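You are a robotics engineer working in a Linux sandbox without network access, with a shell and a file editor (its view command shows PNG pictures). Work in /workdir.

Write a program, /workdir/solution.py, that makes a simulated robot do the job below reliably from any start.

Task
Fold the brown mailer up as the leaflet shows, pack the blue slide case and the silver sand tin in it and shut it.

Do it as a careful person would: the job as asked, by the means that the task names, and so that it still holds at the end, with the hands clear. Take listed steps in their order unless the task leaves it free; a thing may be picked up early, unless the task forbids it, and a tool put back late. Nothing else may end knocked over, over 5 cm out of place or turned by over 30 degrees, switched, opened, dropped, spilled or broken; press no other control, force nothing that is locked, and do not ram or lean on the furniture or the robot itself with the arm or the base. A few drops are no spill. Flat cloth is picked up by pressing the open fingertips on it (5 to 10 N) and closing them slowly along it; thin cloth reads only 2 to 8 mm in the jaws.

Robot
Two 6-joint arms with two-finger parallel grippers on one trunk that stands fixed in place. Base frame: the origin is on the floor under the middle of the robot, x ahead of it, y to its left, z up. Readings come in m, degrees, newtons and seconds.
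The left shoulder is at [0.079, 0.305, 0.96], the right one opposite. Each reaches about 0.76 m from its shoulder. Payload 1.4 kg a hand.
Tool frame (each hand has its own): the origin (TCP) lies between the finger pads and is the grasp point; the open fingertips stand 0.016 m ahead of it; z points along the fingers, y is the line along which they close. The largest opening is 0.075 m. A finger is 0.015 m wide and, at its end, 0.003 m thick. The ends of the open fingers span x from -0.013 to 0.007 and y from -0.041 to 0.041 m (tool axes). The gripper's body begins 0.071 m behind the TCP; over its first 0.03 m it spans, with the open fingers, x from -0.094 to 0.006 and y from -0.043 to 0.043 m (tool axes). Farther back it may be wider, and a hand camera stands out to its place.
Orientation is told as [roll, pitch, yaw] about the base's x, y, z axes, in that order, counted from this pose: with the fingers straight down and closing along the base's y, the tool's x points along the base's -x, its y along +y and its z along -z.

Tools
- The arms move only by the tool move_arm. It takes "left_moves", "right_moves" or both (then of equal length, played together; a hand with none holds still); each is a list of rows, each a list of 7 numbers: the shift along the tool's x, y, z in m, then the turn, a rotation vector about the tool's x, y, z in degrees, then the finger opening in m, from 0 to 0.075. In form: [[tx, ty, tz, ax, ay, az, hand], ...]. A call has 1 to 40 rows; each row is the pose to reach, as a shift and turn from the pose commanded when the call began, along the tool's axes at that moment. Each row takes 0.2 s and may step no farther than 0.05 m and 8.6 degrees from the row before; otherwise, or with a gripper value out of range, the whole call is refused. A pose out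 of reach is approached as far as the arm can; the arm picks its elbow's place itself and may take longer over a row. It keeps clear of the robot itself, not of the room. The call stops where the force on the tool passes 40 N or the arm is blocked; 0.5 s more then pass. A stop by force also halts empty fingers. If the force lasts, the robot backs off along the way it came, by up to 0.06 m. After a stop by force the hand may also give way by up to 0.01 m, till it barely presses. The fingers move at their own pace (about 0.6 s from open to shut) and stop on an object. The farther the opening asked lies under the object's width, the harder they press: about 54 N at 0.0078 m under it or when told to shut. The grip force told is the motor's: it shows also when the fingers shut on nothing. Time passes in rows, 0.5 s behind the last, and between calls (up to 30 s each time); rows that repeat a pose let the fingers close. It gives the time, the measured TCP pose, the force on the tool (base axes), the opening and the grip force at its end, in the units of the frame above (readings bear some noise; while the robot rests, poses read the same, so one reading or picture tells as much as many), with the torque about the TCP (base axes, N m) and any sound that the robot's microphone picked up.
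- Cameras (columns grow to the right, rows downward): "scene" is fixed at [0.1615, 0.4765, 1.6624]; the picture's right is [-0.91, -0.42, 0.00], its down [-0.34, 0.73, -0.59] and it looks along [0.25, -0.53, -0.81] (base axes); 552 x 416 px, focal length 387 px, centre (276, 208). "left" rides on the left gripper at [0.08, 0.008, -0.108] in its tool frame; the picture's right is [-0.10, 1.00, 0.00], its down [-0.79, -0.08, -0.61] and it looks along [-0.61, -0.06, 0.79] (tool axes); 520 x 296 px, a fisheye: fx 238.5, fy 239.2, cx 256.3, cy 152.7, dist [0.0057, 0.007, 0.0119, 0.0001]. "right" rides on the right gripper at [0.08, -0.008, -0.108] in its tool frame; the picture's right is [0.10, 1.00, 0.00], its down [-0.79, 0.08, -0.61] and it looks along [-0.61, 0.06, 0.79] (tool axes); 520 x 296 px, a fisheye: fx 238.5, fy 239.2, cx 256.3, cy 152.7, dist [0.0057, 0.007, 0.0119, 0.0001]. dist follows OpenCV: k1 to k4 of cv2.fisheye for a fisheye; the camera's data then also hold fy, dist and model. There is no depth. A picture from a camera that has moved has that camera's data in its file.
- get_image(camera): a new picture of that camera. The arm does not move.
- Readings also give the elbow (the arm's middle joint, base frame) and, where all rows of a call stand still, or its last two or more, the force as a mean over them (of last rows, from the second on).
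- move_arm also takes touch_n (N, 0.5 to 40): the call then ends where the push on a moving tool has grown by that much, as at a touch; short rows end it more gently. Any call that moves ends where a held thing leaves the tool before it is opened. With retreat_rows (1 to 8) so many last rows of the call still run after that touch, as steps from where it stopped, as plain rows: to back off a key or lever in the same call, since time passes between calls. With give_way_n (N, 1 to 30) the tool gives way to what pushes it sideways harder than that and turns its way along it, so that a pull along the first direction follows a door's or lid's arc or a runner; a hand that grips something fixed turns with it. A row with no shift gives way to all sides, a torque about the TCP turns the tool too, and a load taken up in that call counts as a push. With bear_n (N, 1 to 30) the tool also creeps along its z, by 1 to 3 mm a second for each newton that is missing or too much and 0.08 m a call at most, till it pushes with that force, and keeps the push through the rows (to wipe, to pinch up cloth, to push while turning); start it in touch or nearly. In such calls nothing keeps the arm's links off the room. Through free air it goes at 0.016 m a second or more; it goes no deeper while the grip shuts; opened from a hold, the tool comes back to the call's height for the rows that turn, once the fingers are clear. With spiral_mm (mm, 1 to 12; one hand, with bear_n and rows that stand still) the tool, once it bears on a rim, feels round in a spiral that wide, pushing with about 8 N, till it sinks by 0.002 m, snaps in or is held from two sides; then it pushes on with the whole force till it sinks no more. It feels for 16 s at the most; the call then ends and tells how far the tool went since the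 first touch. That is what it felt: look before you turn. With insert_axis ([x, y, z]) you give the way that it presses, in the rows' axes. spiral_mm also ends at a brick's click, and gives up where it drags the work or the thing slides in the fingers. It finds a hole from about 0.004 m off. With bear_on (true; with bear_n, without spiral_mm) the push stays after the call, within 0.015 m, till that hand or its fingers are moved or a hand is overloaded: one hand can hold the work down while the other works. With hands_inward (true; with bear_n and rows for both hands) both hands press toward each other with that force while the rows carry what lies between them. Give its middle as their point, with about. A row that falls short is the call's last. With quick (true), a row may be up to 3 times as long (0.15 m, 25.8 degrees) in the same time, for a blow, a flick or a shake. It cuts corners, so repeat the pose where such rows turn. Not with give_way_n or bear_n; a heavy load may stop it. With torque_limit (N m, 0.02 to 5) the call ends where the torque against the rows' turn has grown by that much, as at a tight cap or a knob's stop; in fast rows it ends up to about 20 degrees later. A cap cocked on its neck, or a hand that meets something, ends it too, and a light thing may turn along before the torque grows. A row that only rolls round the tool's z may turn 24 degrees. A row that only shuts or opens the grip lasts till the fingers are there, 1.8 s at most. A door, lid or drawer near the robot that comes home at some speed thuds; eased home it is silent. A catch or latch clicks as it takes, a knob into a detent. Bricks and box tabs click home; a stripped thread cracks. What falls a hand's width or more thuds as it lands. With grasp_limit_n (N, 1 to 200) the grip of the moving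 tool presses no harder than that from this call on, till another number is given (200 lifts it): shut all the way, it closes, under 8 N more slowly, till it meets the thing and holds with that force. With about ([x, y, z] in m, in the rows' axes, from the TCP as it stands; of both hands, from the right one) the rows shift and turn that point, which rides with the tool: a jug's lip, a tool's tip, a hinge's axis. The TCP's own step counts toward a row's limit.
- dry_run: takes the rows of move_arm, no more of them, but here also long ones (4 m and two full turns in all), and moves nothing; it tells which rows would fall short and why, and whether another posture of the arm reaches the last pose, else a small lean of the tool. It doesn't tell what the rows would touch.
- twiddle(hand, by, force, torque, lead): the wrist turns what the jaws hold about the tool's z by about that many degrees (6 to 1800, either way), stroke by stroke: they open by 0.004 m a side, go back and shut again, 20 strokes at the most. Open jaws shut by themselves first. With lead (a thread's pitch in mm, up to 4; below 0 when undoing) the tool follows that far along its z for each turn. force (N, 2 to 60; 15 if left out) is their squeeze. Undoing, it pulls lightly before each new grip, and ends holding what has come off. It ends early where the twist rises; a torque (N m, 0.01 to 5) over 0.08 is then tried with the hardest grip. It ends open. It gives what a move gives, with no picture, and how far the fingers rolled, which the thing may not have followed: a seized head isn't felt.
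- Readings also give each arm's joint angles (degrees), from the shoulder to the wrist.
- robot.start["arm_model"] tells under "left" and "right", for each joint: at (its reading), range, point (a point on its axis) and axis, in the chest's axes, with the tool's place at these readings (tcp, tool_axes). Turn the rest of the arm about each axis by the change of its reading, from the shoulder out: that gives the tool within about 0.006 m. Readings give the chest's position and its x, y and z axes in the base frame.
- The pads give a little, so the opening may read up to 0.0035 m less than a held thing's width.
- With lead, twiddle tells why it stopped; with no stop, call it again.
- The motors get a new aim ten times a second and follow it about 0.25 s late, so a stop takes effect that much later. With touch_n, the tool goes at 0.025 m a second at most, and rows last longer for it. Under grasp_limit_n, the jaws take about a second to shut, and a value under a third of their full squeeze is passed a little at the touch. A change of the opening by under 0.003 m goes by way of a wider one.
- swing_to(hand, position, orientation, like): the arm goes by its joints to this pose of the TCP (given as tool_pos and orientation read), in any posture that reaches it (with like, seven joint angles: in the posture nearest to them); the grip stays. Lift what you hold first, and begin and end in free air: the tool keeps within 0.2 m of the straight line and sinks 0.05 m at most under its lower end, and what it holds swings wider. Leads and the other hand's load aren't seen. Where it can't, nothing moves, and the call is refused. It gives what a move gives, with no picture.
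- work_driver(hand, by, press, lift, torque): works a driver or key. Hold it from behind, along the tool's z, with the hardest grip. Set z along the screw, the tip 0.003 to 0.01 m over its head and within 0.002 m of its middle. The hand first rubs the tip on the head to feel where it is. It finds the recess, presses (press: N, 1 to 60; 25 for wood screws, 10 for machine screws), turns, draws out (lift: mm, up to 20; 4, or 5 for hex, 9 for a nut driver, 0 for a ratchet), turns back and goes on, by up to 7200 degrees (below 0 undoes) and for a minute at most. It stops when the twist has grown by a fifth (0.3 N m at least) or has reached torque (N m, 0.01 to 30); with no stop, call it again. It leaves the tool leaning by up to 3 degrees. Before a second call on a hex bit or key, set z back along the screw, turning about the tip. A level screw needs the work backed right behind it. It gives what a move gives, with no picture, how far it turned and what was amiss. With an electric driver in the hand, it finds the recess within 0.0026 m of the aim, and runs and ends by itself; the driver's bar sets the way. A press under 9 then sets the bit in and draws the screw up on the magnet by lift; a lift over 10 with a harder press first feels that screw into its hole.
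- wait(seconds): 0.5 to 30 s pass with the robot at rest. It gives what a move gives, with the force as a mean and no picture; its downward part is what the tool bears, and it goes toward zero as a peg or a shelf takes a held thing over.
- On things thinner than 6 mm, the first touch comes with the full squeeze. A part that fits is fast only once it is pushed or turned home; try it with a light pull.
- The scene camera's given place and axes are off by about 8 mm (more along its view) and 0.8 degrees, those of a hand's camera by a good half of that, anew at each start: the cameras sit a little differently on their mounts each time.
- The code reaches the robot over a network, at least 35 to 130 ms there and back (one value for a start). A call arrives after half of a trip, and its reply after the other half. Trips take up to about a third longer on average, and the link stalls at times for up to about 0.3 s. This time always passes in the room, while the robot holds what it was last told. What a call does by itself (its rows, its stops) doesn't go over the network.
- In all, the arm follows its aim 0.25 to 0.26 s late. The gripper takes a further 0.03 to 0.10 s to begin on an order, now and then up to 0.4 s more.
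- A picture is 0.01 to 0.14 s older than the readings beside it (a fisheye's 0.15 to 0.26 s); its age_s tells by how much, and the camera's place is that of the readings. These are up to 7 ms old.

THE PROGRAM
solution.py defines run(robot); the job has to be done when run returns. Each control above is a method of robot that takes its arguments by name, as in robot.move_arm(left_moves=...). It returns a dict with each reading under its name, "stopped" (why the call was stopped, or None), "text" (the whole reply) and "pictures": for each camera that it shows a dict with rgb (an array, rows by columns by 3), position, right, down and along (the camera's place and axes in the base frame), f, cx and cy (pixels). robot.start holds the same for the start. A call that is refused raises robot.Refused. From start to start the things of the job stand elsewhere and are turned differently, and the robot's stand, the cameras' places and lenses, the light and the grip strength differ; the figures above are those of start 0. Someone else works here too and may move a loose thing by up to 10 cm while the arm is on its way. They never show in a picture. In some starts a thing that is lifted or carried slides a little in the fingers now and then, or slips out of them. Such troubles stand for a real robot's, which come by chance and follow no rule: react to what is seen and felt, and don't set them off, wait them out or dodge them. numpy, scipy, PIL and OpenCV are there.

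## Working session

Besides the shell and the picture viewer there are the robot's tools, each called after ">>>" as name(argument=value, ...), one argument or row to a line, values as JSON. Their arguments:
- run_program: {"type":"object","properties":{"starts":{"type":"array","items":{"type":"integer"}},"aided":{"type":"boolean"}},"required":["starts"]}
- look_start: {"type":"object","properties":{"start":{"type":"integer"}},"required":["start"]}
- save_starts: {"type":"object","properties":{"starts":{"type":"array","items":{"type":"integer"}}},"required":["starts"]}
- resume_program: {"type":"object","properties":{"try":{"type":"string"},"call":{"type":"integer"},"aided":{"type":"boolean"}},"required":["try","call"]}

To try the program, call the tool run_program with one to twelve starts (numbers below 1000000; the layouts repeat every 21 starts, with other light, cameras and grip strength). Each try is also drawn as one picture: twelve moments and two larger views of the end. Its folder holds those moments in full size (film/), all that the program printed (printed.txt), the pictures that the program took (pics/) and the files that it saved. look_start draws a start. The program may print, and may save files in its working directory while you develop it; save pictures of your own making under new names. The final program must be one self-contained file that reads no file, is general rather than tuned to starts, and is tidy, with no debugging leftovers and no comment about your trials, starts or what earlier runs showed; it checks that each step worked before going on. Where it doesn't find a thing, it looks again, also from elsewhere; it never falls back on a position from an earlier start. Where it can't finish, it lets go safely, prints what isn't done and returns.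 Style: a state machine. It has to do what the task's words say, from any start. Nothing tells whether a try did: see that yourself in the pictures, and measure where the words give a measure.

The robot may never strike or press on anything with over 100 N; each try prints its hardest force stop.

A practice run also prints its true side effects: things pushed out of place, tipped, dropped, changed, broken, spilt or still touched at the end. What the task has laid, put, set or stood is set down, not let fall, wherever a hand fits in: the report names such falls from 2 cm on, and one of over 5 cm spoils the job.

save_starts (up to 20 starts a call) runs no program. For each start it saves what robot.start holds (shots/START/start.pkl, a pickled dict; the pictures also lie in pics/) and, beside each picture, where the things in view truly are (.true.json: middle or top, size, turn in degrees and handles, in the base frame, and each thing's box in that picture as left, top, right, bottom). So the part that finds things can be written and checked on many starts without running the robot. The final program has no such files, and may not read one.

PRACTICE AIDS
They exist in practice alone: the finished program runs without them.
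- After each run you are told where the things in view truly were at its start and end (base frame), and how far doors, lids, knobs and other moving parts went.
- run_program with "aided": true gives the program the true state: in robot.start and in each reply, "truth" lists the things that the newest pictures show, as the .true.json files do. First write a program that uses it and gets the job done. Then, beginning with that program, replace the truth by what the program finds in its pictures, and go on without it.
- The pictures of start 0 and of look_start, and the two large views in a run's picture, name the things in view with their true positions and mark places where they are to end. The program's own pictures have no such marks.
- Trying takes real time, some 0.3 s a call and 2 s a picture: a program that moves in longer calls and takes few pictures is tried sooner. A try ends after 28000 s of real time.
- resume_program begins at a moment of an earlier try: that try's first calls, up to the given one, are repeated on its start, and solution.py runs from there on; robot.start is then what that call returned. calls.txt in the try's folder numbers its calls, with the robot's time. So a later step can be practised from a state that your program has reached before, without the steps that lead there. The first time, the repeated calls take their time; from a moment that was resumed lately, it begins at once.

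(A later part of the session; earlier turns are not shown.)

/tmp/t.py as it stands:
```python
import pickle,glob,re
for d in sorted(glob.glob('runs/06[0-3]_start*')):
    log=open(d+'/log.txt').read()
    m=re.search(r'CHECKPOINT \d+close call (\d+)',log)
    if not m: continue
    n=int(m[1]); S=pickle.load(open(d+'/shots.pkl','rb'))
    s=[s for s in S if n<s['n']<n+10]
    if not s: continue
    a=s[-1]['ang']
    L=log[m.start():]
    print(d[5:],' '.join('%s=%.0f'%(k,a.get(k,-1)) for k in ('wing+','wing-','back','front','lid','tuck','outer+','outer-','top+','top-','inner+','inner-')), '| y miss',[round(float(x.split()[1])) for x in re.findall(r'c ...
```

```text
truly, at the start (base frame, m): brown mailer middle [0.392, -0.035, 0.741], turned -120.0 degrees; blue slide case middle [0.324, 0.267, 0.749], turned 93.0 degrees; brown mailer inside top [0.396, -0.037, 0.743], turned -120.0 degrees; silver sand tin middle [0.563, -0.414, 0.749], turned -33.0 degrees; brown mailer right wall top middle [0.315, -0.169, 0.741], turned to 0.0 degrees (shut 90.0, open 0.0); brown mailer right inner wall middle [0.298, -0.198, 0.741], turned to 0.0 degrees (shut 90.0, open 0.0); brown mailer right outer wall middle [0.332, -0.138, 0.741], turned to -0.0 degrees (shut 90.0, open 0.0); brown mailer right back ear middle [0.411, -0.171, 0.741], turned to 0.0 degrees (shut 90.0, open 0.0); brown mailer front wall middle [0.319, 0.008, 0.741], turned to 0.0 degrees (shut 90.0, open 0.0); brown mailer right front ear middle [0.265, -0.087, 0.741], turned to -0.0 degrees (shut 90.0, open 0.0); brown mailer right lid wing middle [0.489, -0.206, 0.741], turned to 0.0 degrees (shut 90.0, open 0.0); brown mailer left front ear middle [0.374, 0.102, 0.741], turned to -0.0 degrees (shut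 90.0, open 0.0); brown mailer back wall middle [0.466, -0.078, 0.741], turned to -0.0 degrees (shut 90.0, open 0.0); brown mailer lid middle [0.539, -0.12, 0.741], turned to -0.0 degrees (shut 90.0, open 0.0); brown mailer left outer wall middle [0.453, 0.069, 0.741], turned to -0.0 degrees (shut 90.0, open 0.0); brown mailer left wall top middle [0.47, 0.099, 0.741], turned to 0.0 degrees (shut 90.0, open 0.0)
truly, at the end (base frame, m): brown mailer middle [0.39, -0.012, 0.741], turned -91.0 degrees; brown mailer right wall top middle [0.389, -0.097, 0.805], turned to 86.8 degrees (shut 90.0, open 0.0); brown mailer right outer wall middle [0.388, -0.101, 0.773], turned to 89.5 degrees (shut 90.0, open 0.0); brown mailer right inner wall middle [0.389, -0.093, 0.774], turned to 92.5 degrees (shut 90.0, open 0.0); brown mailer right lid wing middle [0.394, -0.088, 0.781], turned to 93.6 degrees (shut 90.0, open 0.0); brown mailer left wall top middle [0.391, 0.073, 0.805], turned to 84.6 degrees (shut 90.0, open 0.0); brown mailer left outer wall middle [0.391, 0.077, 0.773], turned to 89.6 degrees (shut 90.0, open 0.0); brown mailer left inner wall middle [0.391, 0.069, 0.774], turned to 94.7 degrees (shut 90.0, open 0.0); brown mailer lid middle [0.395, -0.012, 0.804], turned to 93.9 degrees (shut 90.0, open 0.0); brown mailer tuck flap middle [0.341, -0.011, 0.775], turned to 85.4 degrees (shut 90.0, open 0.0); brown mailer front wall middle [0.336, -0.011, 0.773], turned to 89.8 degrees (shut 90.0, open 0.0)
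truly, parts that move: brown mailer right wall top turns from 90 (shut) to 0 (open) degrees: 0 at the start, -0.1 to 99 on the way, 86.8 at the end; brown mailer right inner wall turns from 90 (shut) to 0 (open) degrees: 0 at the start, -0.1 to 111.5 on the way, 92.5 at the end; brown mailer right outer wall turns from 90 (shut) to 0 (open) degrees: -0 at the start, -0 to 90.4 on the way, 89.5 at the end; brown mailer right back ear turns from 90 (shut) to 0 (open) degrees: 0 at the start, -4 to 154.9 on the way, 89.4 at the end; brown mailer front wall turns from 90 (shut) to 0 (open) degrees: 0 at the start, 0 to 152.1 on the way, 89.8 at the end; brown mailer right front ear turns from 90 (shut) to 0 (open) degrees: -0 at the start, -42.9 to 158.1 on the way, 89.5 at the end; brown mailer right lid wing turns from 90 (shut) to 0 (open) degrees: 0 at the start, -0.1 to 170.6 on the way, 93.6 at the end; brown mailer left front ear turns from 90 (shut) to 0 (open) degrees: -0 at the start, -42.9 to 157 on the way, 89.5 at the end
END 363 True {('lay_out',): 3}

start 45: the program ran to its end; ended at 768 s after 351 calls; force stops 0; side effects: none; picture: runs/065_start45/film.png
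truly, at the start (base frame, m): brown mailer middle [0.31, -0.11, 0.741], turned -145.0 degrees; blue slide case middle [0.287, 0.149, 0.749], turned 76.0 degrees; brown mailer inside top [0.312, -0.114, 0.743], turned -145.0 degrees; silver sand tin middle [0.27, -0.341, 0.749], turned -35.0 degrees; brown mailer front wall middle [0.261, -0.041, 0.741], turned to 0.0 degrees (shut 90.0, open 0.0); brown mailer left front ear middle [0.351, 0.021, 0.741], turned to -0.0 degrees (shut 90.0, open 0.0); brown mailer left outer wall middle [0.408, -0.041, 0.741], turned to -0.0 degrees (shut 90.0, open 0.0); brown mailer right front ear middle [0.173, -0.104, 0.741], turned to -0.0 degrees (shut 90.0, open 0.0); brown mailer right back ear middle [0.269, -0.242, 0.741], turned to 0.0 degrees (shut 90.0, open 0.0); brown mailer left wall top middle [0.437, -0.021, 0.741], turned to 0.0 degrees (shut 90.0, open 0.0); brown mailer right lid wing middle [0.325, -0.307, 0.741], turned to 0.0 degrees (shut 90.0, open 0.0); brown mailer left inner wall middle [0.465, -0.002, 0.741], turned to 0.0 degrees (shut 90.0, open 0.0); brown mailer back wall middle [0.359, -0.18, 0.741], turned to -0.0 degrees (shut 90.0, open 0.0); brown mailer right outer wall middle [0.212, -0.179, 0.741], turned to -0.0 degrees (shut 90.0, open 0.0); brown mailer lid middle [0.407, -0.249, 0.741], turned to -0.0 degrees (shut 90.0, open 0.0); brown mailer right wall top middle [0.183, -0.199, 0.741], turned to 0.0 degrees (shut 90.0, open 0.0)
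truly, at the end (base frame, m): brown mailer middle [0.402, 0.001, 0.741], turned -90.0 degrees; brown mailer right wall top middle [0.403, -0.084, 0.805], turned to 88.8 degrees (shut 90.0, open 0.0); brown mailer left wall top middle [0.402, 0.086, 0.805], turned to 88.1 degrees (shut 90.0, open 0.0); brown mailer right outer wall middle [0.403, -0.088, 0.773], turned to 89.6 degrees (shut 90.0, open 0.0); brown mailer left outer wall middle [0.402, 0.09, 0.773], turned to 89.6 degrees (shut 90.0, open 0.0); brown mailer right inner wall middle [0.403, -0.08, 0.774], turned to 90.5 degrees (shut 90.0, open 0.0); brown mailer left inner wall middle [0.402, 0.082, 0.774], turned to 91.2 degrees (shut 90.0, open 0.0); brown mailer lid middle [0.403, 0.001, 0.802], turned to 91.3 degrees (shut 90.0, open 0.0); brown mailer front wall middle [0.348, 0.001, 0.773], turned to 89.2 degrees (shut 90.0, open 0.0)
truly, parts that move: brown mailer front wall turns from 90 (shut) to 0 (open) degrees: 0 at the start, 0 to 154.6 on the way, 89.2 at the end; brown mailer left front ear turns from 90 (shut) to 0 (open) degrees: -0 at the start, -52.3 to 157.9 on the way, 89.5 at the end; brown mailer left outer wall turns from 90 (shut) to 0 (open) degrees: -0 at the start, -4.6 to 90.4 on the way, 89.6 at the end; brown mailer right front ear turns from 90 (shut) to 0 (open) degrees: -0 at the start, -52.3 to 157.7 on the way, 89.5 at the end; brown mailer right back ear turns from 90 (shut) to 0 (open) degrees: 0 at the start, -3.3 to 153.7 on the way, 89.5 at the end; brown mailer left wall top turns from 90 (shut) to 0 (open) degrees: 0 at the start, -0.4 to 91 on the way, 88.1 at the end; brown mailer right lid wing turns from 90 (shut) to 0 (open) degrees: 0 at the start,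 0 to 172 on the way, 95.6 at the end; brown mailer left inner wall turns from 90 (shut) to 0 (open) degrees: 0 at the start, 0 to 111.8 on the way, 91.2 at the end
END 351 True {}

start 46: the program ran to its end; ended at 833 s after 380 calls; force stops 0; side effects: none; picture: runs/065_start46/film.png
truly, at the start (base frame, m): brown mailer middle [0.443, -0.036, 0.741], turned -56.0 degrees; blue slide case middle [0.455, 0.247, 0.749], turned -36.0 degrees; brown mailer inside top [0.446, -0.034, 0.743], turned -56.0 degrees; silver sand tin middle [0.408, -0.438, 0.749], turned 136.0 degrees; brown mailer left front ear middle [0.312, 0.006, 0.741], turned to -0.0 degrees (shut 90.0, open 0.0); brown mailer left inner wall middle [0.336, 0.12, 0.741], turned to 0.0 degrees (shut 90.0, open 0.0); brown mailer left wall top middle [0.356, 0.092, 0.741], turned to 0.0 degrees (shut 90.0, open 0.0); brown mailer left outer wall middle [0.375, 0.063, 0.741], turned to -0.0 degrees (shut 90.0, open 0.0); brown mailer front wall middle [0.373, -0.084, 0.741], turned to 0.0 degrees (shut 90.0, open 0.0); brown mailer right front ear middle [0.435, -0.174, 0.741], turned to -0.0 degrees (shut 90.0, open 0.0); brown mailer left back ear middle [0.451, 0.101, 0.741], turned to 0.0 degrees (shut 90.0, open 0.0); brown mailer right outer wall middle [0.511, -0.135, 0.741], turned to -0.0 degrees (shut 90.0, open 0.0); brown mailer right wall top middle [0.53, -0.164, 0.741], turned to 0.0 degrees (shut 90.0, open 0.0); brown mailer back wall middle [0.514, 0.012, 0.741], turned to -0.0 degrees (shut 90.0, open 0.0); brown mailer right inner wall middle [0.55, -0.192, 0.741], turned to 0.0 degrees (shut 90.0, open 0.0); brown mailer left lid wing middle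 [0.527, 0.142, 0.741], turned to 0.0 degrees (shut 90.0, open 0.0)
truly, at the end (base frame, m): brown mailer middle [0.401, 0.003, 0.741], turned -89.0 degrees; brown mailer left wall top middle [0.4, 0.088, 0.805], turned to 85.6 degrees (shut 90.0, open 0.0); brown mailer right wall top middle [0.403, -0.082, 0.804], turned to 91.5 degrees (shut 90.0, open 0.0); brown mailer left outer wall middle [0.4, 0.092, 0.773], turned to 89.6 degrees (shut 90.0, open 0.0); brown mailer right outer wall middle [0.403, -0.085, 0.773], turned to 89.6 degrees (shut 90.0, open 0.0); brown mailer left inner wall middle [0.4, 0.085, 0.774], turned to 93.7 degrees (shut 90.0, open 0.0); brown mailer right inner wall middle [0.403, -0.078, 0.773], turned to 87.8 degrees (shut 90.0, open 0.0)
truly, parts that move: brown mailer left front ear turns from 90 (shut) to 0 (open) degrees: -0 at the start, -40.9 to 155.8 on the way, 89.5 at the end; brown mailer left inner wall turns from 90 (shut) to 0 (open) degrees: 0 at the start, -0.1 to 110.9 on the way, 93.7 at the end; brown mailer left wall top turns from 90 (shut) to 0 (open) degrees: 0 at the start, -0.1 to 92.9 on the way, 85.6 at the end; brown mailer left outer wall turns from 90 (shut) to 0 (open) degrees: -0 at the start, -3.6 to 90.4 on the way, 89.6 at the end; brown mailer front wall turns from 90 (shut) to 0 (open) degrees: 0 at the start, 0 to 151.5 on the way, 89.2 at the end; brown mailer right front ear turns from 90 (shut) to 0 (open) degrees: -0 at the start, -37.7 to 159.3 on the way, 89.5 at the end; brown mailer left back ear turns from 90 (shut) to 0 (open) degrees: 0 at the start, -3.6 to 144.2 on the way, 89.4 at the end; brown mailer right outer wall turns from 90 (shut) to 0 (open) degrees: -0 at the start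, -0 to 90.4 on the way, 89.6 at the end
END 380 True {('lay_out',): 2, ('build_side', -1): 2}

start 48: the program ran to its end; ended at 710 s after 320 calls; force stops 0; side effects: none; picture: runs/065_start48/film.png
truly, at the start (base frame, m): brown mailer middle [0.461, 0.053, 0.741], turned 172.0 degrees; blue slide case middle [0.496, 0.336, 0.749], turned 46.0 degrees; brown mailer inside top [0.46, 0.049, 0.743], turned 172.0 degrees; silver sand tin middle [0.424, -0.367, 0.749], turned -23.0 degrees; brown mailer right wall top middle [0.308, 0.076, 0.741], turned to 0.0 degrees (shut 90.0, open 0.0); brown mailer right inner wall middle [0.274, 0.081, 0.741], turned to 0.0 degrees (shut 90.0, open 0.0); brown mailer right front ear middle [0.366, 0.152, 0.741], turned to -0.0 degrees (shut 90.0, open 0.0); brown mailer right outer wall middle [0.342, 0.071, 0.741], turned to -0.0 degrees (shut 90.0, open 0.0); brown mailer right back ear middle [0.341, -0.014, 0.741], turned to 0.0 degrees (shut 90.0, open 0.0); brown mailer right lid wing middle [0.337, -0.1, 0.741], turned to 0.0 degrees (shut 90.0, open 0.0); brown mailer front wall middle [0.473, 0.137, 0.741], turned to 0.0 degrees (shut 90.0, open 0.0); brown mailer tuck flap middle [0.424, -0.194, 0.741], turned to -0.0 degrees (shut 90.0, open 0.0); brown mailer lid middle [0.436, -0.114, 0.741], turned to -0.0 degrees (shut 90.0, open 0.0); brown mailer back wall middle [0.448, -0.032, 0.741], turned to -0.0 degrees (shut 90.0, open 0.0); brown mailer left front ear middle [0.581, 0.12, 0.741], turned to -0.0 degrees (shut 90.0, open 0.0); brown mailer left lid wing middle [0.535, -0.129, 0.741], turned to 0.0 degrees (shut 90.0, open 0.0)
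truly, at the end (base frame, m): brown mailer middle [0.397, -0.007, 0.741], turned -87.0 degrees; brown mailer right wall top middle [0.402, -0.092, 0.805], turned to 87.6 degrees (shut 90.0, open 0.0); brown mailer right outer wall middle [0.402, -0.096, 0.773], turned to 89.6 degrees (shut 90.0, open 0.0); brown mailer right inner wall middle [0.402, -0.088, 0.774], turned to 91.7 degrees (shut 90.0, open 0.0); brown mailer left wall top middle [0.393, 0.078, 0.805], turned to 85.5 degrees (shut 90.0, open 0.0); brown mailer left outer wall middle [0.393, 0.081, 0.773], turned to 89.6 degrees (shut 90.0, open 0.0); brown mailer left inner wall middle [0.393, 0.074, 0.774], turned to 93.8 degrees (shut 90.0, open 0.0); brown mailer front wall middle [0.343, -0.01, 0.773], turned to 89.4 degrees (shut 90.0, open 0.0); brown mailer tuck flap middle [0.347, -0.01, 0.772], turned to 87.5 degrees (shut 90.0, open 0.0); brown mailer lid middle [0.399, -0.007, 0.802], turned to 92.0 degrees (shut 90.0, open 0.0)
truly, parts that move: brown mailer right wall top turns from 90 (shut) to 0 (open) degrees: 0 at the start, 0 to 99.2 on the way, 87.6 at the end; brown mailer right inner wall turns from 90 (shut) to 0 (open) degrees: 0 at the start, 0 to 110.6 on the way, 91.7 at the end; brown mailer right front ear turns from 90 (shut) to 0 (open) degrees: -0 at the start, -37.5 to 158.9 on the way, 89.5 at the end; brown mailer right outer wall turns from 90 (shut) to 0 (open) degrees: -0 at the start, -0.1 to 90.4 on the way, 89.6 at the end; brown mailer right back ear turns from 90 (shut) to 0 (open) degrees: 0 at the start, -5 to 155.2 on the way, 89.5 at the end; brown mailer right lid wing turns from 90 (shut) to 0 (open) degrees: 0 at the start, 0 to 171.6 on the way,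 93.8 at the end; brown mailer front wall turns from 90 (shut) to 0 (open) degrees: 0 at the start, 0 to 150.7 on the way, 89.4 at the end; brown mailer tuck flap turns from 90 (shut) to 0 (open) degrees: -0 at the start, -0 to 126 on the way, 87.5 at the end
END 320 True {}

start 49: the program ran to its end; ended at 814 s after 388 calls; force stops 1, the hardest at 40 N; side effects: none; picture: runs/065_start49/film.png
truly, at the start (base frame, m): brown mailer middle [0.545, 0.044, 0.741], turned 104.0 degrees; blue slide case middle [0.374, 0.221, 0.749], turned -115.0 degrees; brown mailer inside top [0.541, 0.043, 0.743], turned 104.0 degrees; silver sand tin middle [0.523, -0.263, 0.749], turned 55.0 degrees; brown mailer tuck flap middle [0.303, -0.018, 0.741], turned to -0.0 degrees (shut 90.0, open 0.0); brown mailer left lid wing middle [0.405, -0.095, 0.741], turned to 0.0 degrees (shut 90.0, open 0.0); brown mailer right lid wing middle [0.356, 0.099, 0.741], turned to 0.0 degrees (shut 90.0, open 0.0); brown mailer right back ear middle [0.436, 0.129, 0.741], turned to 0.0 degrees (shut 90.0, open 0.0); brown mailer lid middle [0.38, 0.002, 0.741], turned to -0.0 degrees (shut 90.0, open 0.0); brown mailer right inner wall middle [0.498, 0.227, 0.741], turned to 0.0 degrees (shut 90.0, open 0.0); brown mailer right wall top middle [0.506, 0.194, 0.741], turned to 0.0 degrees (shut 90.0, open 0.0); brown mailer right outer wall middle [0.515, 0.16, 0.741], turned to -0.0 degrees (shut 90.0, open 0.0); brown mailer left back ear middle [0.49, -0.082, 0.741], turned to 0.0 degrees (shut 90.0, open 0.0); brown mailer back wall middle [0.462, 0.023, 0.741], turned to -0.0 degrees (shut 90.0, open 0.0); brown mailer right front ear middle [0.599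, 0.17, 0.741], turned to -0.0 degrees (shut 90.0, open 0.0); brown mailer left outer wall middle [0.574, -0.072, 0.741], turned to -0.0 degrees (shut 90.0, open 0.0)
truly, at the end (base frame, m): brown mailer middle [0.395, 0.002, 0.741], turned -89.0 degrees; brown mailer left wall top middle [0.393, 0.087, 0.805], turned to 83.7 degrees (shut 90.0, open 0.0); brown mailer right wall top middle [0.397, -0.084, 0.805], turned to 89.2 degrees (shut 90.0, open 0.0); brown mailer left outer wall middle [0.393, 0.09, 0.773], turned to 89.6 degrees (shut 90.0, open 0.0); brown mailer right outer wall middle [0.397, -0.087, 0.773], turned to 89.5 degrees (shut 90.0, open 0.0); brown mailer left inner wall middle [0.393, 0.083, 0.774], turned to 95.6 degrees (shut 90.0, open 0.0); brown mailer left lid wing middle [0.399, 0.078, 0.783], turned to 91.8 degrees (shut 90.0, open 0.0); brown mailer right lid wing middle [0.402, -0.073, 0.783], turned to 94.9 degrees (shut 90.0, open 0.0); brown mailer tuck flap middle [0.347, 0.0, 0.779], turned to 86.5 degrees (shut 90.0, open 0.0); brown mailer front wall middle [0.341, 0.0, 0.773], turned to 90.4 degrees (shut 90.0, open 0.0); brown mailer lid middle [0.401, 0.002, 0.806], turned to 92.7 degrees (shut 90.0, open 0.0)
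truly, parts that move: brown mailer tuck flap turns from 90 (shut) to 0 (open) degrees: -0 at the start, -0 to 110.9 on the way, 86.5 at the end; brown mailer left lid wing turns from 90 (shut) to 0 (open) degrees: 0 at the start, -7.6 to 168.2 on the way, 91.8 at the end; brown mailer right lid wing turns from 90 (shut) to 0 (open) degrees: 0 at the start, 0 to 172 on the way, 94.9 at the end; brown mailer right back ear turns from 90 (shut) to 0 (open) degrees: 0 at the start, -4.2 to 156.1 on the way, 89.4 at the end; brown mailer lid turns from 90 (shut) to 0 (open) degrees: -0 at the start, -8.1 to 92.7 on the way, 92.7 at the end; brown mailer right inner wall turns from 90 (shut) to 0 (open) degrees: 0 at the start, 0 to 104.1 on the way, 90.1 at the end; brown mailer right wall top turns from 90 (shut) to 0 (open) degrees: 0 at the start, -0.2 to 98.8 on the way, 89.2 at the end; brown mailer right outer wall turns from 90 (shut) to 0 (open) degrees: -0 at the start, -0.1 to 90.4 on the way, 89.5 at the end
END 388 True {('lay_out',): 3}

start 51: the program ran to its end; ended at 767 s after 351 calls; force stops 0; side effects: none; picture: runs/065_start51/film.png
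truly, at the start (base frame, m): brown mailer middle [0.444, -0.044, 0.741], turned 66.0 degrees; blue slide case middle [0.322, 0.365, 0.749], turned -61.0 degrees; brown mailer inside top [0.44, -0.042, 0.743], turned 66.0 degrees; silver sand tin middle [0.454, -0.308, 0.749], turned -150.0 degrees; brown mailer left inner wall middle [0.368, -0.217, 0.741], turned to 0.0 degrees (shut 90.0, open 0.0); brown mailer left wall top middle [0.382, -0.185, 0.741], turned to 0.0 degrees (shut 90.0, open 0.0); brown mailer left outer wall middle [0.396, -0.153, 0.741], turned to -0.0 degrees (shut 90.0, open 0.0); brown mailer left back ear middle [0.323, -0.109, 0.741], turned to 0.0 degrees (shut 90.0, open 0.0); brown mailer left front ear middle [0.477, -0.177, 0.741], turned to -0.0 degrees (shut 90.0, open 0.0); brown mailer tuck flap middle [0.215, 0.057, 0.741], turned to -0.0 degrees (shut 90.0, open 0.0); brown mailer lid middle [0.289, 0.025, 0.741], turned to -0.0 degrees (shut 90.0, open 0.0); brown mailer left lid wing middle [0.248, -0.067, 0.741], turned to 0.0 degrees (shut 90.0, open 0.0); brown mailer right lid wing middle [0.329, 0.116, 0.741], turned to 0.0 degrees (shut 90.0, open 0.0); brown mailer back wall middle [0.366, -0.009, 0.741], turned to -0.0 degrees (shut 90.0, open 0.0); brown mailer right back ear middle [0.411, 0.09, 0.741], turned to 0.0 degrees (shut 90.0, open 0.0); brown mailer front wall middle [0.522, -0.078, 0.741], turned to 0.0 degrees (shut 90.0, open 0.0)
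truly, at the end (base frame, m): brown mailer middle [0.395, -0.004, 0.741], turned -89.0 degrees; brown mailer right wall top middle [0.397, -0.089, 0.805], turned to 88.5 degrees (shut 90.0, open 0.0); brown mailer right outer wall middle [0.397, -0.092, 0.773], turned to 89.6 degrees (shut 90.0, open 0.0); brown mailer left wall top middle [0.393, 0.081, 0.805], turned to 88.2 degrees (shut 90.0, open 0.0); brown mailer right inner wall middle [0.397, -0.085, 0.774], turned to 90.9 degrees (shut 90.0, open 0.0); brown mailer left outer wall middle [0.393, 0.085, 0.773], turned to 89.6 degrees (shut 90.0, open 0.0); brown mailer left inner wall middle [0.393, 0.077, 0.774], turned to 91.2 degrees (shut 90.0, open 0.0); brown mailer lid middle [0.395, -0.004, 0.802], turned to 91.4 degrees (shut 90.0, open 0.0); brown mailer front wall middle [0.341, -0.005, 0.773], turned to 89.3 degrees (shut 90.0, open 0.0)
truly, parts that move: brown mailer left inner wall turns from 90 (shut) to 0 (open) degrees: 0 at the start, 0 to 111.6 on the way, 91.2 at the end; brown mailer left wall top turns from 90 (shut) to 0 (open) degrees: 0 at the start, -0.3 to 90.2 on the way, 88.2 at the end; brown mailer left outer wall turns from 90 (shut) to 0 (open) degrees: -0 at the start, -3.6 to 90.4 on the way, 89.6 at the end; brown mailer left back ear turns from 90 (shut) to 0 (open) degrees: 0 at the start, -4.1 to 130.7 on the way, 89.5 at the end; brown mailer left front ear turns from 90 (shut) to 0 (open) degrees: -0 at the start, -50.1 to 156.2 on the way, 89.5 at the end; brown mailer tuck flap turns from 90 (shut) to 0 (open) degrees: -0 at the start, -0 to 125.3 on the way, 88.2 at the end; brown mailer lid turns from 90 (shut) to 0 (open) degrees: -0 at the start, -7.1 to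 91.4 on the way, 91.4 at the end; brown mailer left lid wing turns from 90 (shut) to 0 (open) degrees: 0 at the start, -3 to 171.4 on the way, 93.7 at the end
END 351 True {('lay_out',): 2}

start 53: the program ran to its end; ended at 747 s after 359 calls; force stops 0; side effects: none; picture: runs/065_start53/film.png
truly, at the start (base frame, m): brown mailer middle [0.429, -0.02, 0.741], turned 38.0 degrees; blue slide case middle [0.523, 0.198, 0.749], turned 64.0 degrees; brown mailer inside top [0.426, -0.017, 0.743], turned 38.0 degrees; silver sand tin middle [0.467, -0.368, 0.749], turned -49.0 degrees; brown mailer right lid wing middle [0.404, 0.175, 0.741], turned to 0.0 degrees (shut 90.0, open 0.0); brown mailer tuck flap middle [0.276, 0.177, 0.741], turned to -0.0 degrees (shut 90.0, open 0.0); brown mailer left inner wall middle [0.28, -0.136, 0.741], turned to -0.0 degrees (shut 90.0, open 0.0); brown mailer lid middle [0.325, 0.114, 0.741], turned to -0.0 degrees (shut 90.0, open 0.0); brown mailer left front ear middle [0.395, -0.153, 0.741], turned to -0.0 degrees (shut 90.0, open 0.0); brown mailer left wall top middle [0.307, -0.115, 0.741], turned to -0.0 degrees (shut 90.0, open 0.0)
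truly, at the end (base frame, m): brown mailer middle [0.403, 0.007, 0.741], turned -91.0 degrees; brown mailer left wall top middle [0.405, 0.092, 0.805], turned to 86.3 degrees (shut 90.0, open 0.0); brown mailer right wall top middle [0.402, -0.079, 0.805], turned to 87.1 degrees (shut 90.0, open 0.0); brown mailer left outer wall middle [0.405, 0.095, 0.773], turned to 89.6 degrees (shut 90.0, open 0.0); brown mailer left inner wall middle [0.405, 0.088, 0.774], turned to 93.0 degrees (shut 90.0, open 0.0); brown mailer right outer wall middle [0.402, -0.082, 0.773], turned to 89.6 degrees (shut 90.0, open 0.0); brown mailer right inner wall middle [0.402, -0.075, 0.774], turned to 92.2 degrees (shut 90.0, open 0.0); brown mailer front wall middle [0.349, 0.008, 0.773], turned to 89.7 degrees (shut 90.0, open 0.0); brown mailer lid middle [0.405, 0.006, 0.802], turned to 92.5 degrees (shut 90.0, open 0.0)
truly, parts that move: brown mailer right lid wing turns from 90 (shut) to 0 (open) degrees: 0 at the start, -0.2 to 172 on the way, 94.8 at the end; brown mailer tuck flap turns from 90 (shut) to 0 (open) degrees: -0 at the start, -0 to 126.2 on the way, 87 at the end; brown mailer left inner wall turns from 90 (shut) to 0 (open) degrees: -0 at the start, -0 to 111 on the way, 93 at the end; brown mailer lid turns from 90 (shut) to 0 (open) degrees: -0 at the start, -9.7 to 92.6 on the way, 92.5 at the end; brown mailer left front ear turns from 90 (shut) to 0 (open) degrees: -0 at the start, -35.5 to 156.5 on the way, 89.5 at the end; brown mailer left wall top turns from 90 (shut) to 0 (open) degrees: -0 at the start, -0.1 to 90 on the way, 86.3 at the end; brown mailer right back ear turns from 90 (shut) to 0 (open) degrees: 0 at the start, -4.7 to 157.2 on the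 way, 89.5 at the end; brown mailer left lid wing turns from 90 (shut) to 0 (open) degrees: -0 at the start, -7.9 to 170.5 on the way, 93 at the end
END 359 True {('lay_out',): 2}

start 54: the program ran to its end; ended at 718 s after 332 calls; force stops 0; side effects: none; picture: runs/065_start54/film.png
truly, at the start (base frame, m): brown mailer middle [0.379, 0.081, 0.741], turned 147.0 degrees; blue slide case middle [0.349, 0.341, 0.749], turned -100.0 degrees; brown mailer inside top [0.377, 0.078, 0.743], turned 147.0 degrees; silver sand tin middle [0.364, -0.244, 0.749], turned -71.0 degrees; brown mailer lid middle [0.286, -0.061, 0.741], turned to -0.0 degrees (shut 90.0, open 0.0); brown mailer right front ear middle [0.334, 0.211, 0.741], turned to -0.0 degrees (shut 90.0, open 0.0); brown mailer right lid wing middle [0.202, -0.006, 0.741], turned to 0.0 degrees (shut 90.0, open 0.0); brown mailer tuck flap middle [0.242, -0.128, 0.741], turned to -0.0 degrees (shut 90.0, open 0.0); brown mailer back wall middle [0.332, 0.01, 0.741], turned to -0.0 degrees (shut 90.0, open 0.0); brown mailer right outer wall middle [0.278, 0.147, 0.741], turned to -0.0 degrees (shut 90.0, open 0.0); brown mailer front wall middle [0.425, 0.153, 0.741], turned to 0.0 degrees (shut 90.0, open 0.0); brown mailer right wall top middle [0.249, 0.166, 0.741], turned to -0.0 degrees (shut 90.0, open 0.0); brown mailer left lid wing middle [0.37, -0.116, 0.741], turned to 0.0 degrees (shut 90.0, open 0.0); brown mailer right back ear middle [0.242, 0.07, 0.741], turned to 0.0 degrees (shut 90.0, open 0.0); brown mailer right inner wall middle [0.22, 0.185, 0.741], turned to 0.0 degrees (shut 90.0, open 0.0); brown mailer left back ear middle [0.424, -0.049, 0.741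], turned to 0.0 degrees (shut 90.0, open 0.0)
truly, at the end (base frame, m): brown mailer middle [0.395, -0.002, 0.741], turned -94.0 degrees; brown mailer right wall top middle [0.389, -0.087, 0.805], turned to 89.2 degrees (shut 90.0, open 0.0); brown mailer left wall top middle [0.4, 0.083, 0.805], turned to 88.6 degrees (shut 90.0, open 0.0); brown mailer right outer wall middle [0.389, -0.09, 0.773], turned to 89.6 degrees (shut 90.0, open 0.0); brown mailer right inner wall middle [0.389, -0.083, 0.774], turned to 90.1 degrees (shut 90.0, open 0.0); brown mailer left outer wall middle [0.4, 0.087, 0.773], turned to 89.6 degrees (shut 90.0, open 0.0); brown mailer left inner wall middle [0.4, 0.08, 0.774], turned to 90.7 degrees (shut 90.0, open 0.0); brown mailer left lid wing middle [0.402, 0.075, 0.779], turned to 89.2 degrees (shut 90.0, open 0.0); brown mailer lid middle [0.396, -0.002, 0.802], turned to 92.6 degrees (shut 90.0, open 0.0); brown mailer front wall middle [0.341, 0.002, 0.773], turned to 89.7 degrees (shut 90.0, open 0.0)
truly, parts that move: brown mailer lid turns from 90 (shut) to 0 (open) degrees: -0 at the start, -9.7 to 92.7 on the way, 92.6 at the end; brown mailer right front ear turns from 90 (shut) to 0 (open) degrees: -0 at the start, -61.3 to 157.9 on the way, 89.5 at the end; brown mailer right lid wing turns from 90 (shut) to 0 (open) degrees: 0 at the start, 0 to 172 on the way, 94.4 at the end; brown mailer tuck flap turns from 90 (shut) to 0 (open) degrees: -0 at the start, -0.1 to 128.3 on the way, 86.8 at the end; brown mailer back wall turns from 90 (shut) to 0 (open) degrees: -0 at the start, -0.1 to 137.2 on the way, 89.8 at the end; brown mailer right outer wall turns from 90 (shut) to 0 (open) degrees: -0 at the start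, -0 to 90.4 on the way, 89.6 at the end; brown mailer front wall turns from 90 (shut) to 0 (open) degrees: 0 at the start, 0 to 157.4 on the way, 89.7 at the end; brown mailer right wall top turns from 90 (shut) to 0 (open) degrees: -0 at the start, -0.1 to 98.7 on the way, 89.2 at the end
END 332 True {}

start 57: the program ran to its end; ended at 780 s after 357 calls; force stops 0; side effects: none; picture: runs/065_start57/film.png
truly, at the start (base frame, m): brown mailer middle [0.476, -0.042, 0.741], turned -110.0 degrees; blue slide case middle [0.642, 0.194, 0.749], turned -19.0 degrees; brown mailer inside top [0.48, -0.043, 0.743], turned -110.0 degrees; silver sand tin middle [0.537, -0.364, 0.749], turned -145.0 degrees; brown mailer right inner wall middle [0.411, -0.219, 0.741], turned to 0.0 degrees (shut 90.0, open 0.0)
truly, at the end (base frame, m): brown mailer middle [0.416, -0.003, 0.741], turned -91.0 degrees; brown mailer left wall top middle [0.417, 0.082, 0.805], turned to 84.0 degrees (shut 90.0, open 0.0); brown mailer right wall top middle [0.415, -0.088, 0.805], turned to 85.5 degrees (shut 90.0, open 0.0); brown mailer left outer wall middle [0.417, 0.085, 0.773], turned to 89.6 degrees (shut 90.0, open 0.0); brown mailer right outer wall middle [0.415, -0.092, 0.773], turned to 89.6 degrees (shut 90.0, open 0.0); brown mailer left inner wall middle [0.417, 0.078, 0.774], turned to 95.3 degrees (shut 90.0, open 0.0); brown mailer right inner wall middle [0.415, -0.085, 0.774], turned to 93.8 degrees (shut 90.0, open 0.0); brown mailer right lid wing middle [0.417, -0.078, 0.779], turned to 95.5 degrees (shut 90.0, open 0.0)
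truly, parts that move: brown mailer right inner wall turns from 90 (shut) to 0 (open) degrees: 0 at the start, 0 to 111 on the way, 93.8 at the end; brown mailer right wall top turns from 90 (shut) to 0 (open) degrees: 0 at the start, 0 to 98.5 on the way, 85.5 at the end; brown mailer right outer wall turns from 90 (shut) to 0 (open) degrees: -0 at the start, -0.5 to 90.4 on the way, 89.6 at the end; brown mailer right front ear turns from 90 (shut) to 0 (open) degrees: -0 at the start, -54.7 to 157.2 on the way, 89.5 at the end; brown mailer right back ear turns from 90 (shut) to 0 (open) degrees: 0 at the start, -4.4 to 154.9 on the way, 89.5 at the end; brown mailer right lid wing turns from 90 (shut) to 0 (open) degrees: 0 at the start, 0 to 172 on the way, 95.5 at the end; brown mailer left front ear turns from 90 (shut) to 0 (open) degrees: -0 at the start, -54.7 to 158.2 on the way, 89.5 at the end; brown mailer left inner wall turns from 90 (shut) to 0 (open) degrees: 0 at the start, 0 to 111.3 on the way, 95.3 at the end
END 357 True {('lay_out',): 2}
```

```bash
cd /workdir; grep -E "TROUBLE|SOUND.*(reach|stopped)|end lean" runs/065_start*/log.txt | cut -c10-230 | awk '!s[substr($0,1,8) substr($0,22,30)]++'; sed -i 's/06\[0-3\]/065/' /tmp/t.py; python3 /tmp/t.py | sed 's/outer.*|/|/'; head -40 runs/065_start34/log.txt | cut -c1-150
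```

```text
start34/log.txt:49 TROUBLE the right arm does not reach [254. 441. 125.] | box err -2 -3 0.2 
start34/log.txt:105 TROUBLE the right arm does not reach [255. 441. 125.] | box err -3 -4 0.2 
start35/log.txt:364 end lean 88 {'back': (89, 91.2), 'lid': (90, 91.2), 'tuck': (88, 88.4)} | box err -1 -7 -0.6 
start43/log.txt:361 end lean 88 {'back': (89, 91.2), 'lid': (89, 91.3), 'tuck': (88, 88.2)} | box err 5 4 -1.0 
start44/log.txt:363 end lean 88 {'back': (89, 86.9), 'lid': (90, 93.9), 'tuck': (88, 85.4)} | box err -12 11 -0.2 
start45/log.txt:351 end lean 88 {'back': (89, 91.2), 'lid': (89, 91.3), 'tuck': (88, 88.3)} | box err 3 2 -0.4 
start46/log.txt:216 TROUBLE the crease "outer-" stands at only -3 degrees | box err 8 0 -0.9 
start46/log.txt:380 end lean 89 {'back': (89, 91.2), 'lid': (90, 91.3), 'tuck': (88, 88.3)} | box err 7 -1 -0.7 
start48/log.txt:320 end lean 88 {'back': (90, 90.4), 'lid': (88, 92.0), 'tuck': (88, 87.5)} | box err 3 -5 -0.3 
start49/log.txt:   SOUND 69 ['stopped in row 3 (left hand): the force on the tool passed its limit at 40 N (the readings are from after the stop); the commanded']
start49/log.txt:69 TROUBLE the robot stopped: stopped in row 3 (left hand): the force on the tool passed its limit at 40 N (the readings are from after the stop); the commanded pose is now the measured one | box err -30 -
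start49/log.txt:388 end lean 89 {'back': (88, 85.8), 'lid': (91, 92.7), 'tuck': (88, 86.5)} | box err 12 6 -0.8 
start51/log.txt:351 end lean 88 {'back': (89, 91.1), 'lid': (89, 91.4), 'tuck': (88, 88.2)} | box err 4 -5 -0.4 
start53/log.txt:359 end lean 89 {'back': (89, 90.0), 'lid': (90, 92.5), 'tuck': (88, 87.0)} | box err 14 -2 -1.9 
start54/log.txt:332 end lean 88 {'back': (89, 89.8), 'lid': (90, 92.6), 'tuck': (88, 86.8)} | box err -0 5 0.5 
start57/log.txt:357 end lean 89 {'back': (90, 91.1), 'lid': (89, 91.4), 'tuck': (88, 88.2)} | box err 2 6 -0.8 
065_start35 wing+=94 wing-=95 back=83 front=90 lid=-1 tuck=45 | y miss [-1, -5, -2, 0, 5, 9, 7]
065_start43 wing+=95 wing-=93 back=84 front=90 lid=-1 tuck=45 | y miss [-1, -5, -2, 0, 6, 6, 4]
065_start44 wing+=94 wing-=93 back=84 front=90 lid=-1 tuck=45 | y miss [0, -4, -4, -1, 0, 2, 3]
065_start45 wing+=96 wing-=92 back=84 front=90 lid=-0 tuck=44 | y miss [-1, -5, -2, -2, 4, 5, 5]
065_start46 wing+=94 wing-=94 back=84 front=90 lid=-1 tuck=45 | y miss [0, -2, -4, 1, 6, 5, 5]
065_start48 wing+=94 wing-=94 back=84 front=89 lid=-0 tuck=45 | y miss [-2, -4, -2, 2, 4, 4, 4]
065_start49 wing+=95 wing-=92 back=84 front=90 lid=-0 tuck=44 | y miss [1, -4, -5, -2, -1, 0, 1]
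065_start51 wing+=94 wing-=94 back=84 front=90 lid=0 tuck=45 | y miss [-2, -5, -2, 1, 5, 4, 4]
065_start53 wing+=95 wing-=93 back=84 front=90 lid=-1 tuck=45 | y miss [0, -4, -2, 1, 6, 4, 4]
065_start54 wing+=94 wing-=93 back=84 front=90 lid=-1 tuck=45 | y miss [-2, -6, -4, -2, 2, 5, 7]
065_start57 wing+=96 wing-=94 back=83 front=90 lid=-1 tuck=45 | y miss [-2, -8, -3, 2, 8, 6, 5]
10 look left 0.97 box err -3 4 0.4 
12 look left 0.82 box err -2 3 0.4 
14 look left 0.94 box err -3 3 0.4 
16 look left 0.83 box err -3 3 0.4 
18 look left 0.88 box err -3 2 0.4 
23 look right 0.95 box err -3 -2 0.2 
25 look right 0.91 box err -2 -1 0.3 
27 look right 0.93 box err -2 -3 0.2 
29 look right 0.91 box err -2 -3 0.2 
31 look right 0.93 box err -2 -3 0.2 
CHECKPOINT 34lay_out call 34 t=68 cpu=9 wall=112
36 look left 0.96 box err -2 -3 0.2 
38 look left 0.77 box err -2 -3 0.2 
41 took L[-249.3  122.8    3.6] F[ 0.2 -0.  -1.2] w36.3 | box err -2 -3 0.2 
42 carried L[-495.2  134.5   19.8] F[ 0.1 -0.1 -0.4] w36.3 | box err -2 -3 0.2 
45 down L[-494.1  136.1    3.7] F[ 0.1 -0.2 -2.9] w36.3 | box err -2 -3 0.2 
49 TROUBLE the right arm does not reach [254. 441. 125.] | box err -2 -3 0.2 
lay_out: the right arm does not reach [254. 441. 125.]
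CHECKPOINT 57lay_out call 57 t=122 cpu=11 wall=166
57 TROUBLE the right arm does not reach [255. 441. 125.] | box err -3 -4 0.3 
lay_out: the right arm does not reach [255. 441. 125.]
CHECKPOINT 65lay_out call 65 t=147 cpu=13 wall=189
65 TROUBLE the right arm does not reach [255. 441. 125.] | box err -3 -4 0.2 
lay_out: the right arm does not reach [255. 441. 125.]
CHECKPOINT 73lay_out call 73 t=173 cpu=14 wall=211
73 TROUBLE the right arm does not reach [255. 441. 125.] | box err -3 -3 0.2 
lay_out: the right arm does not reach [255. 441. 125.]
CHECKPOINT 81lay_out call 81 t=198 cpu=15 wall=236
81 TROUBLE the right arm does not reach [255. 441. 125.] | box err -3 -4 0.2 
lay_out: the right arm does not reach [255. 441. 125.]
CHECKPOINT 89lay_out call 89 t=224 cpu=17 wall=260
89 TROUBLE the right arm does not reach [255. 441. 125.] | box err -3 -3 0.2 
lay_out: the right arm does not reach [255. 441. 125.]
CHECKPOINT 97lay_out call 97 t=249 cpu=18 wall=284
97 TROUBLE the right arm does not reach [255. 441. 125.] | box err -3 -3 0.2 
lay_out: the right arm does not reach [255. 441. 125.]
CHECKPOINT 105lay_out call 105 t=275 cpu=19 wall=314
105 TROUBLE the right arm does not reach [255. 441. 125.] | box err -3 -4 0.2 
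lay_out: the right arm does not reach [255. 441. 125.]
CHECKPOINT 113lay_out call 113 t=300 cpu=20 wall=359
```

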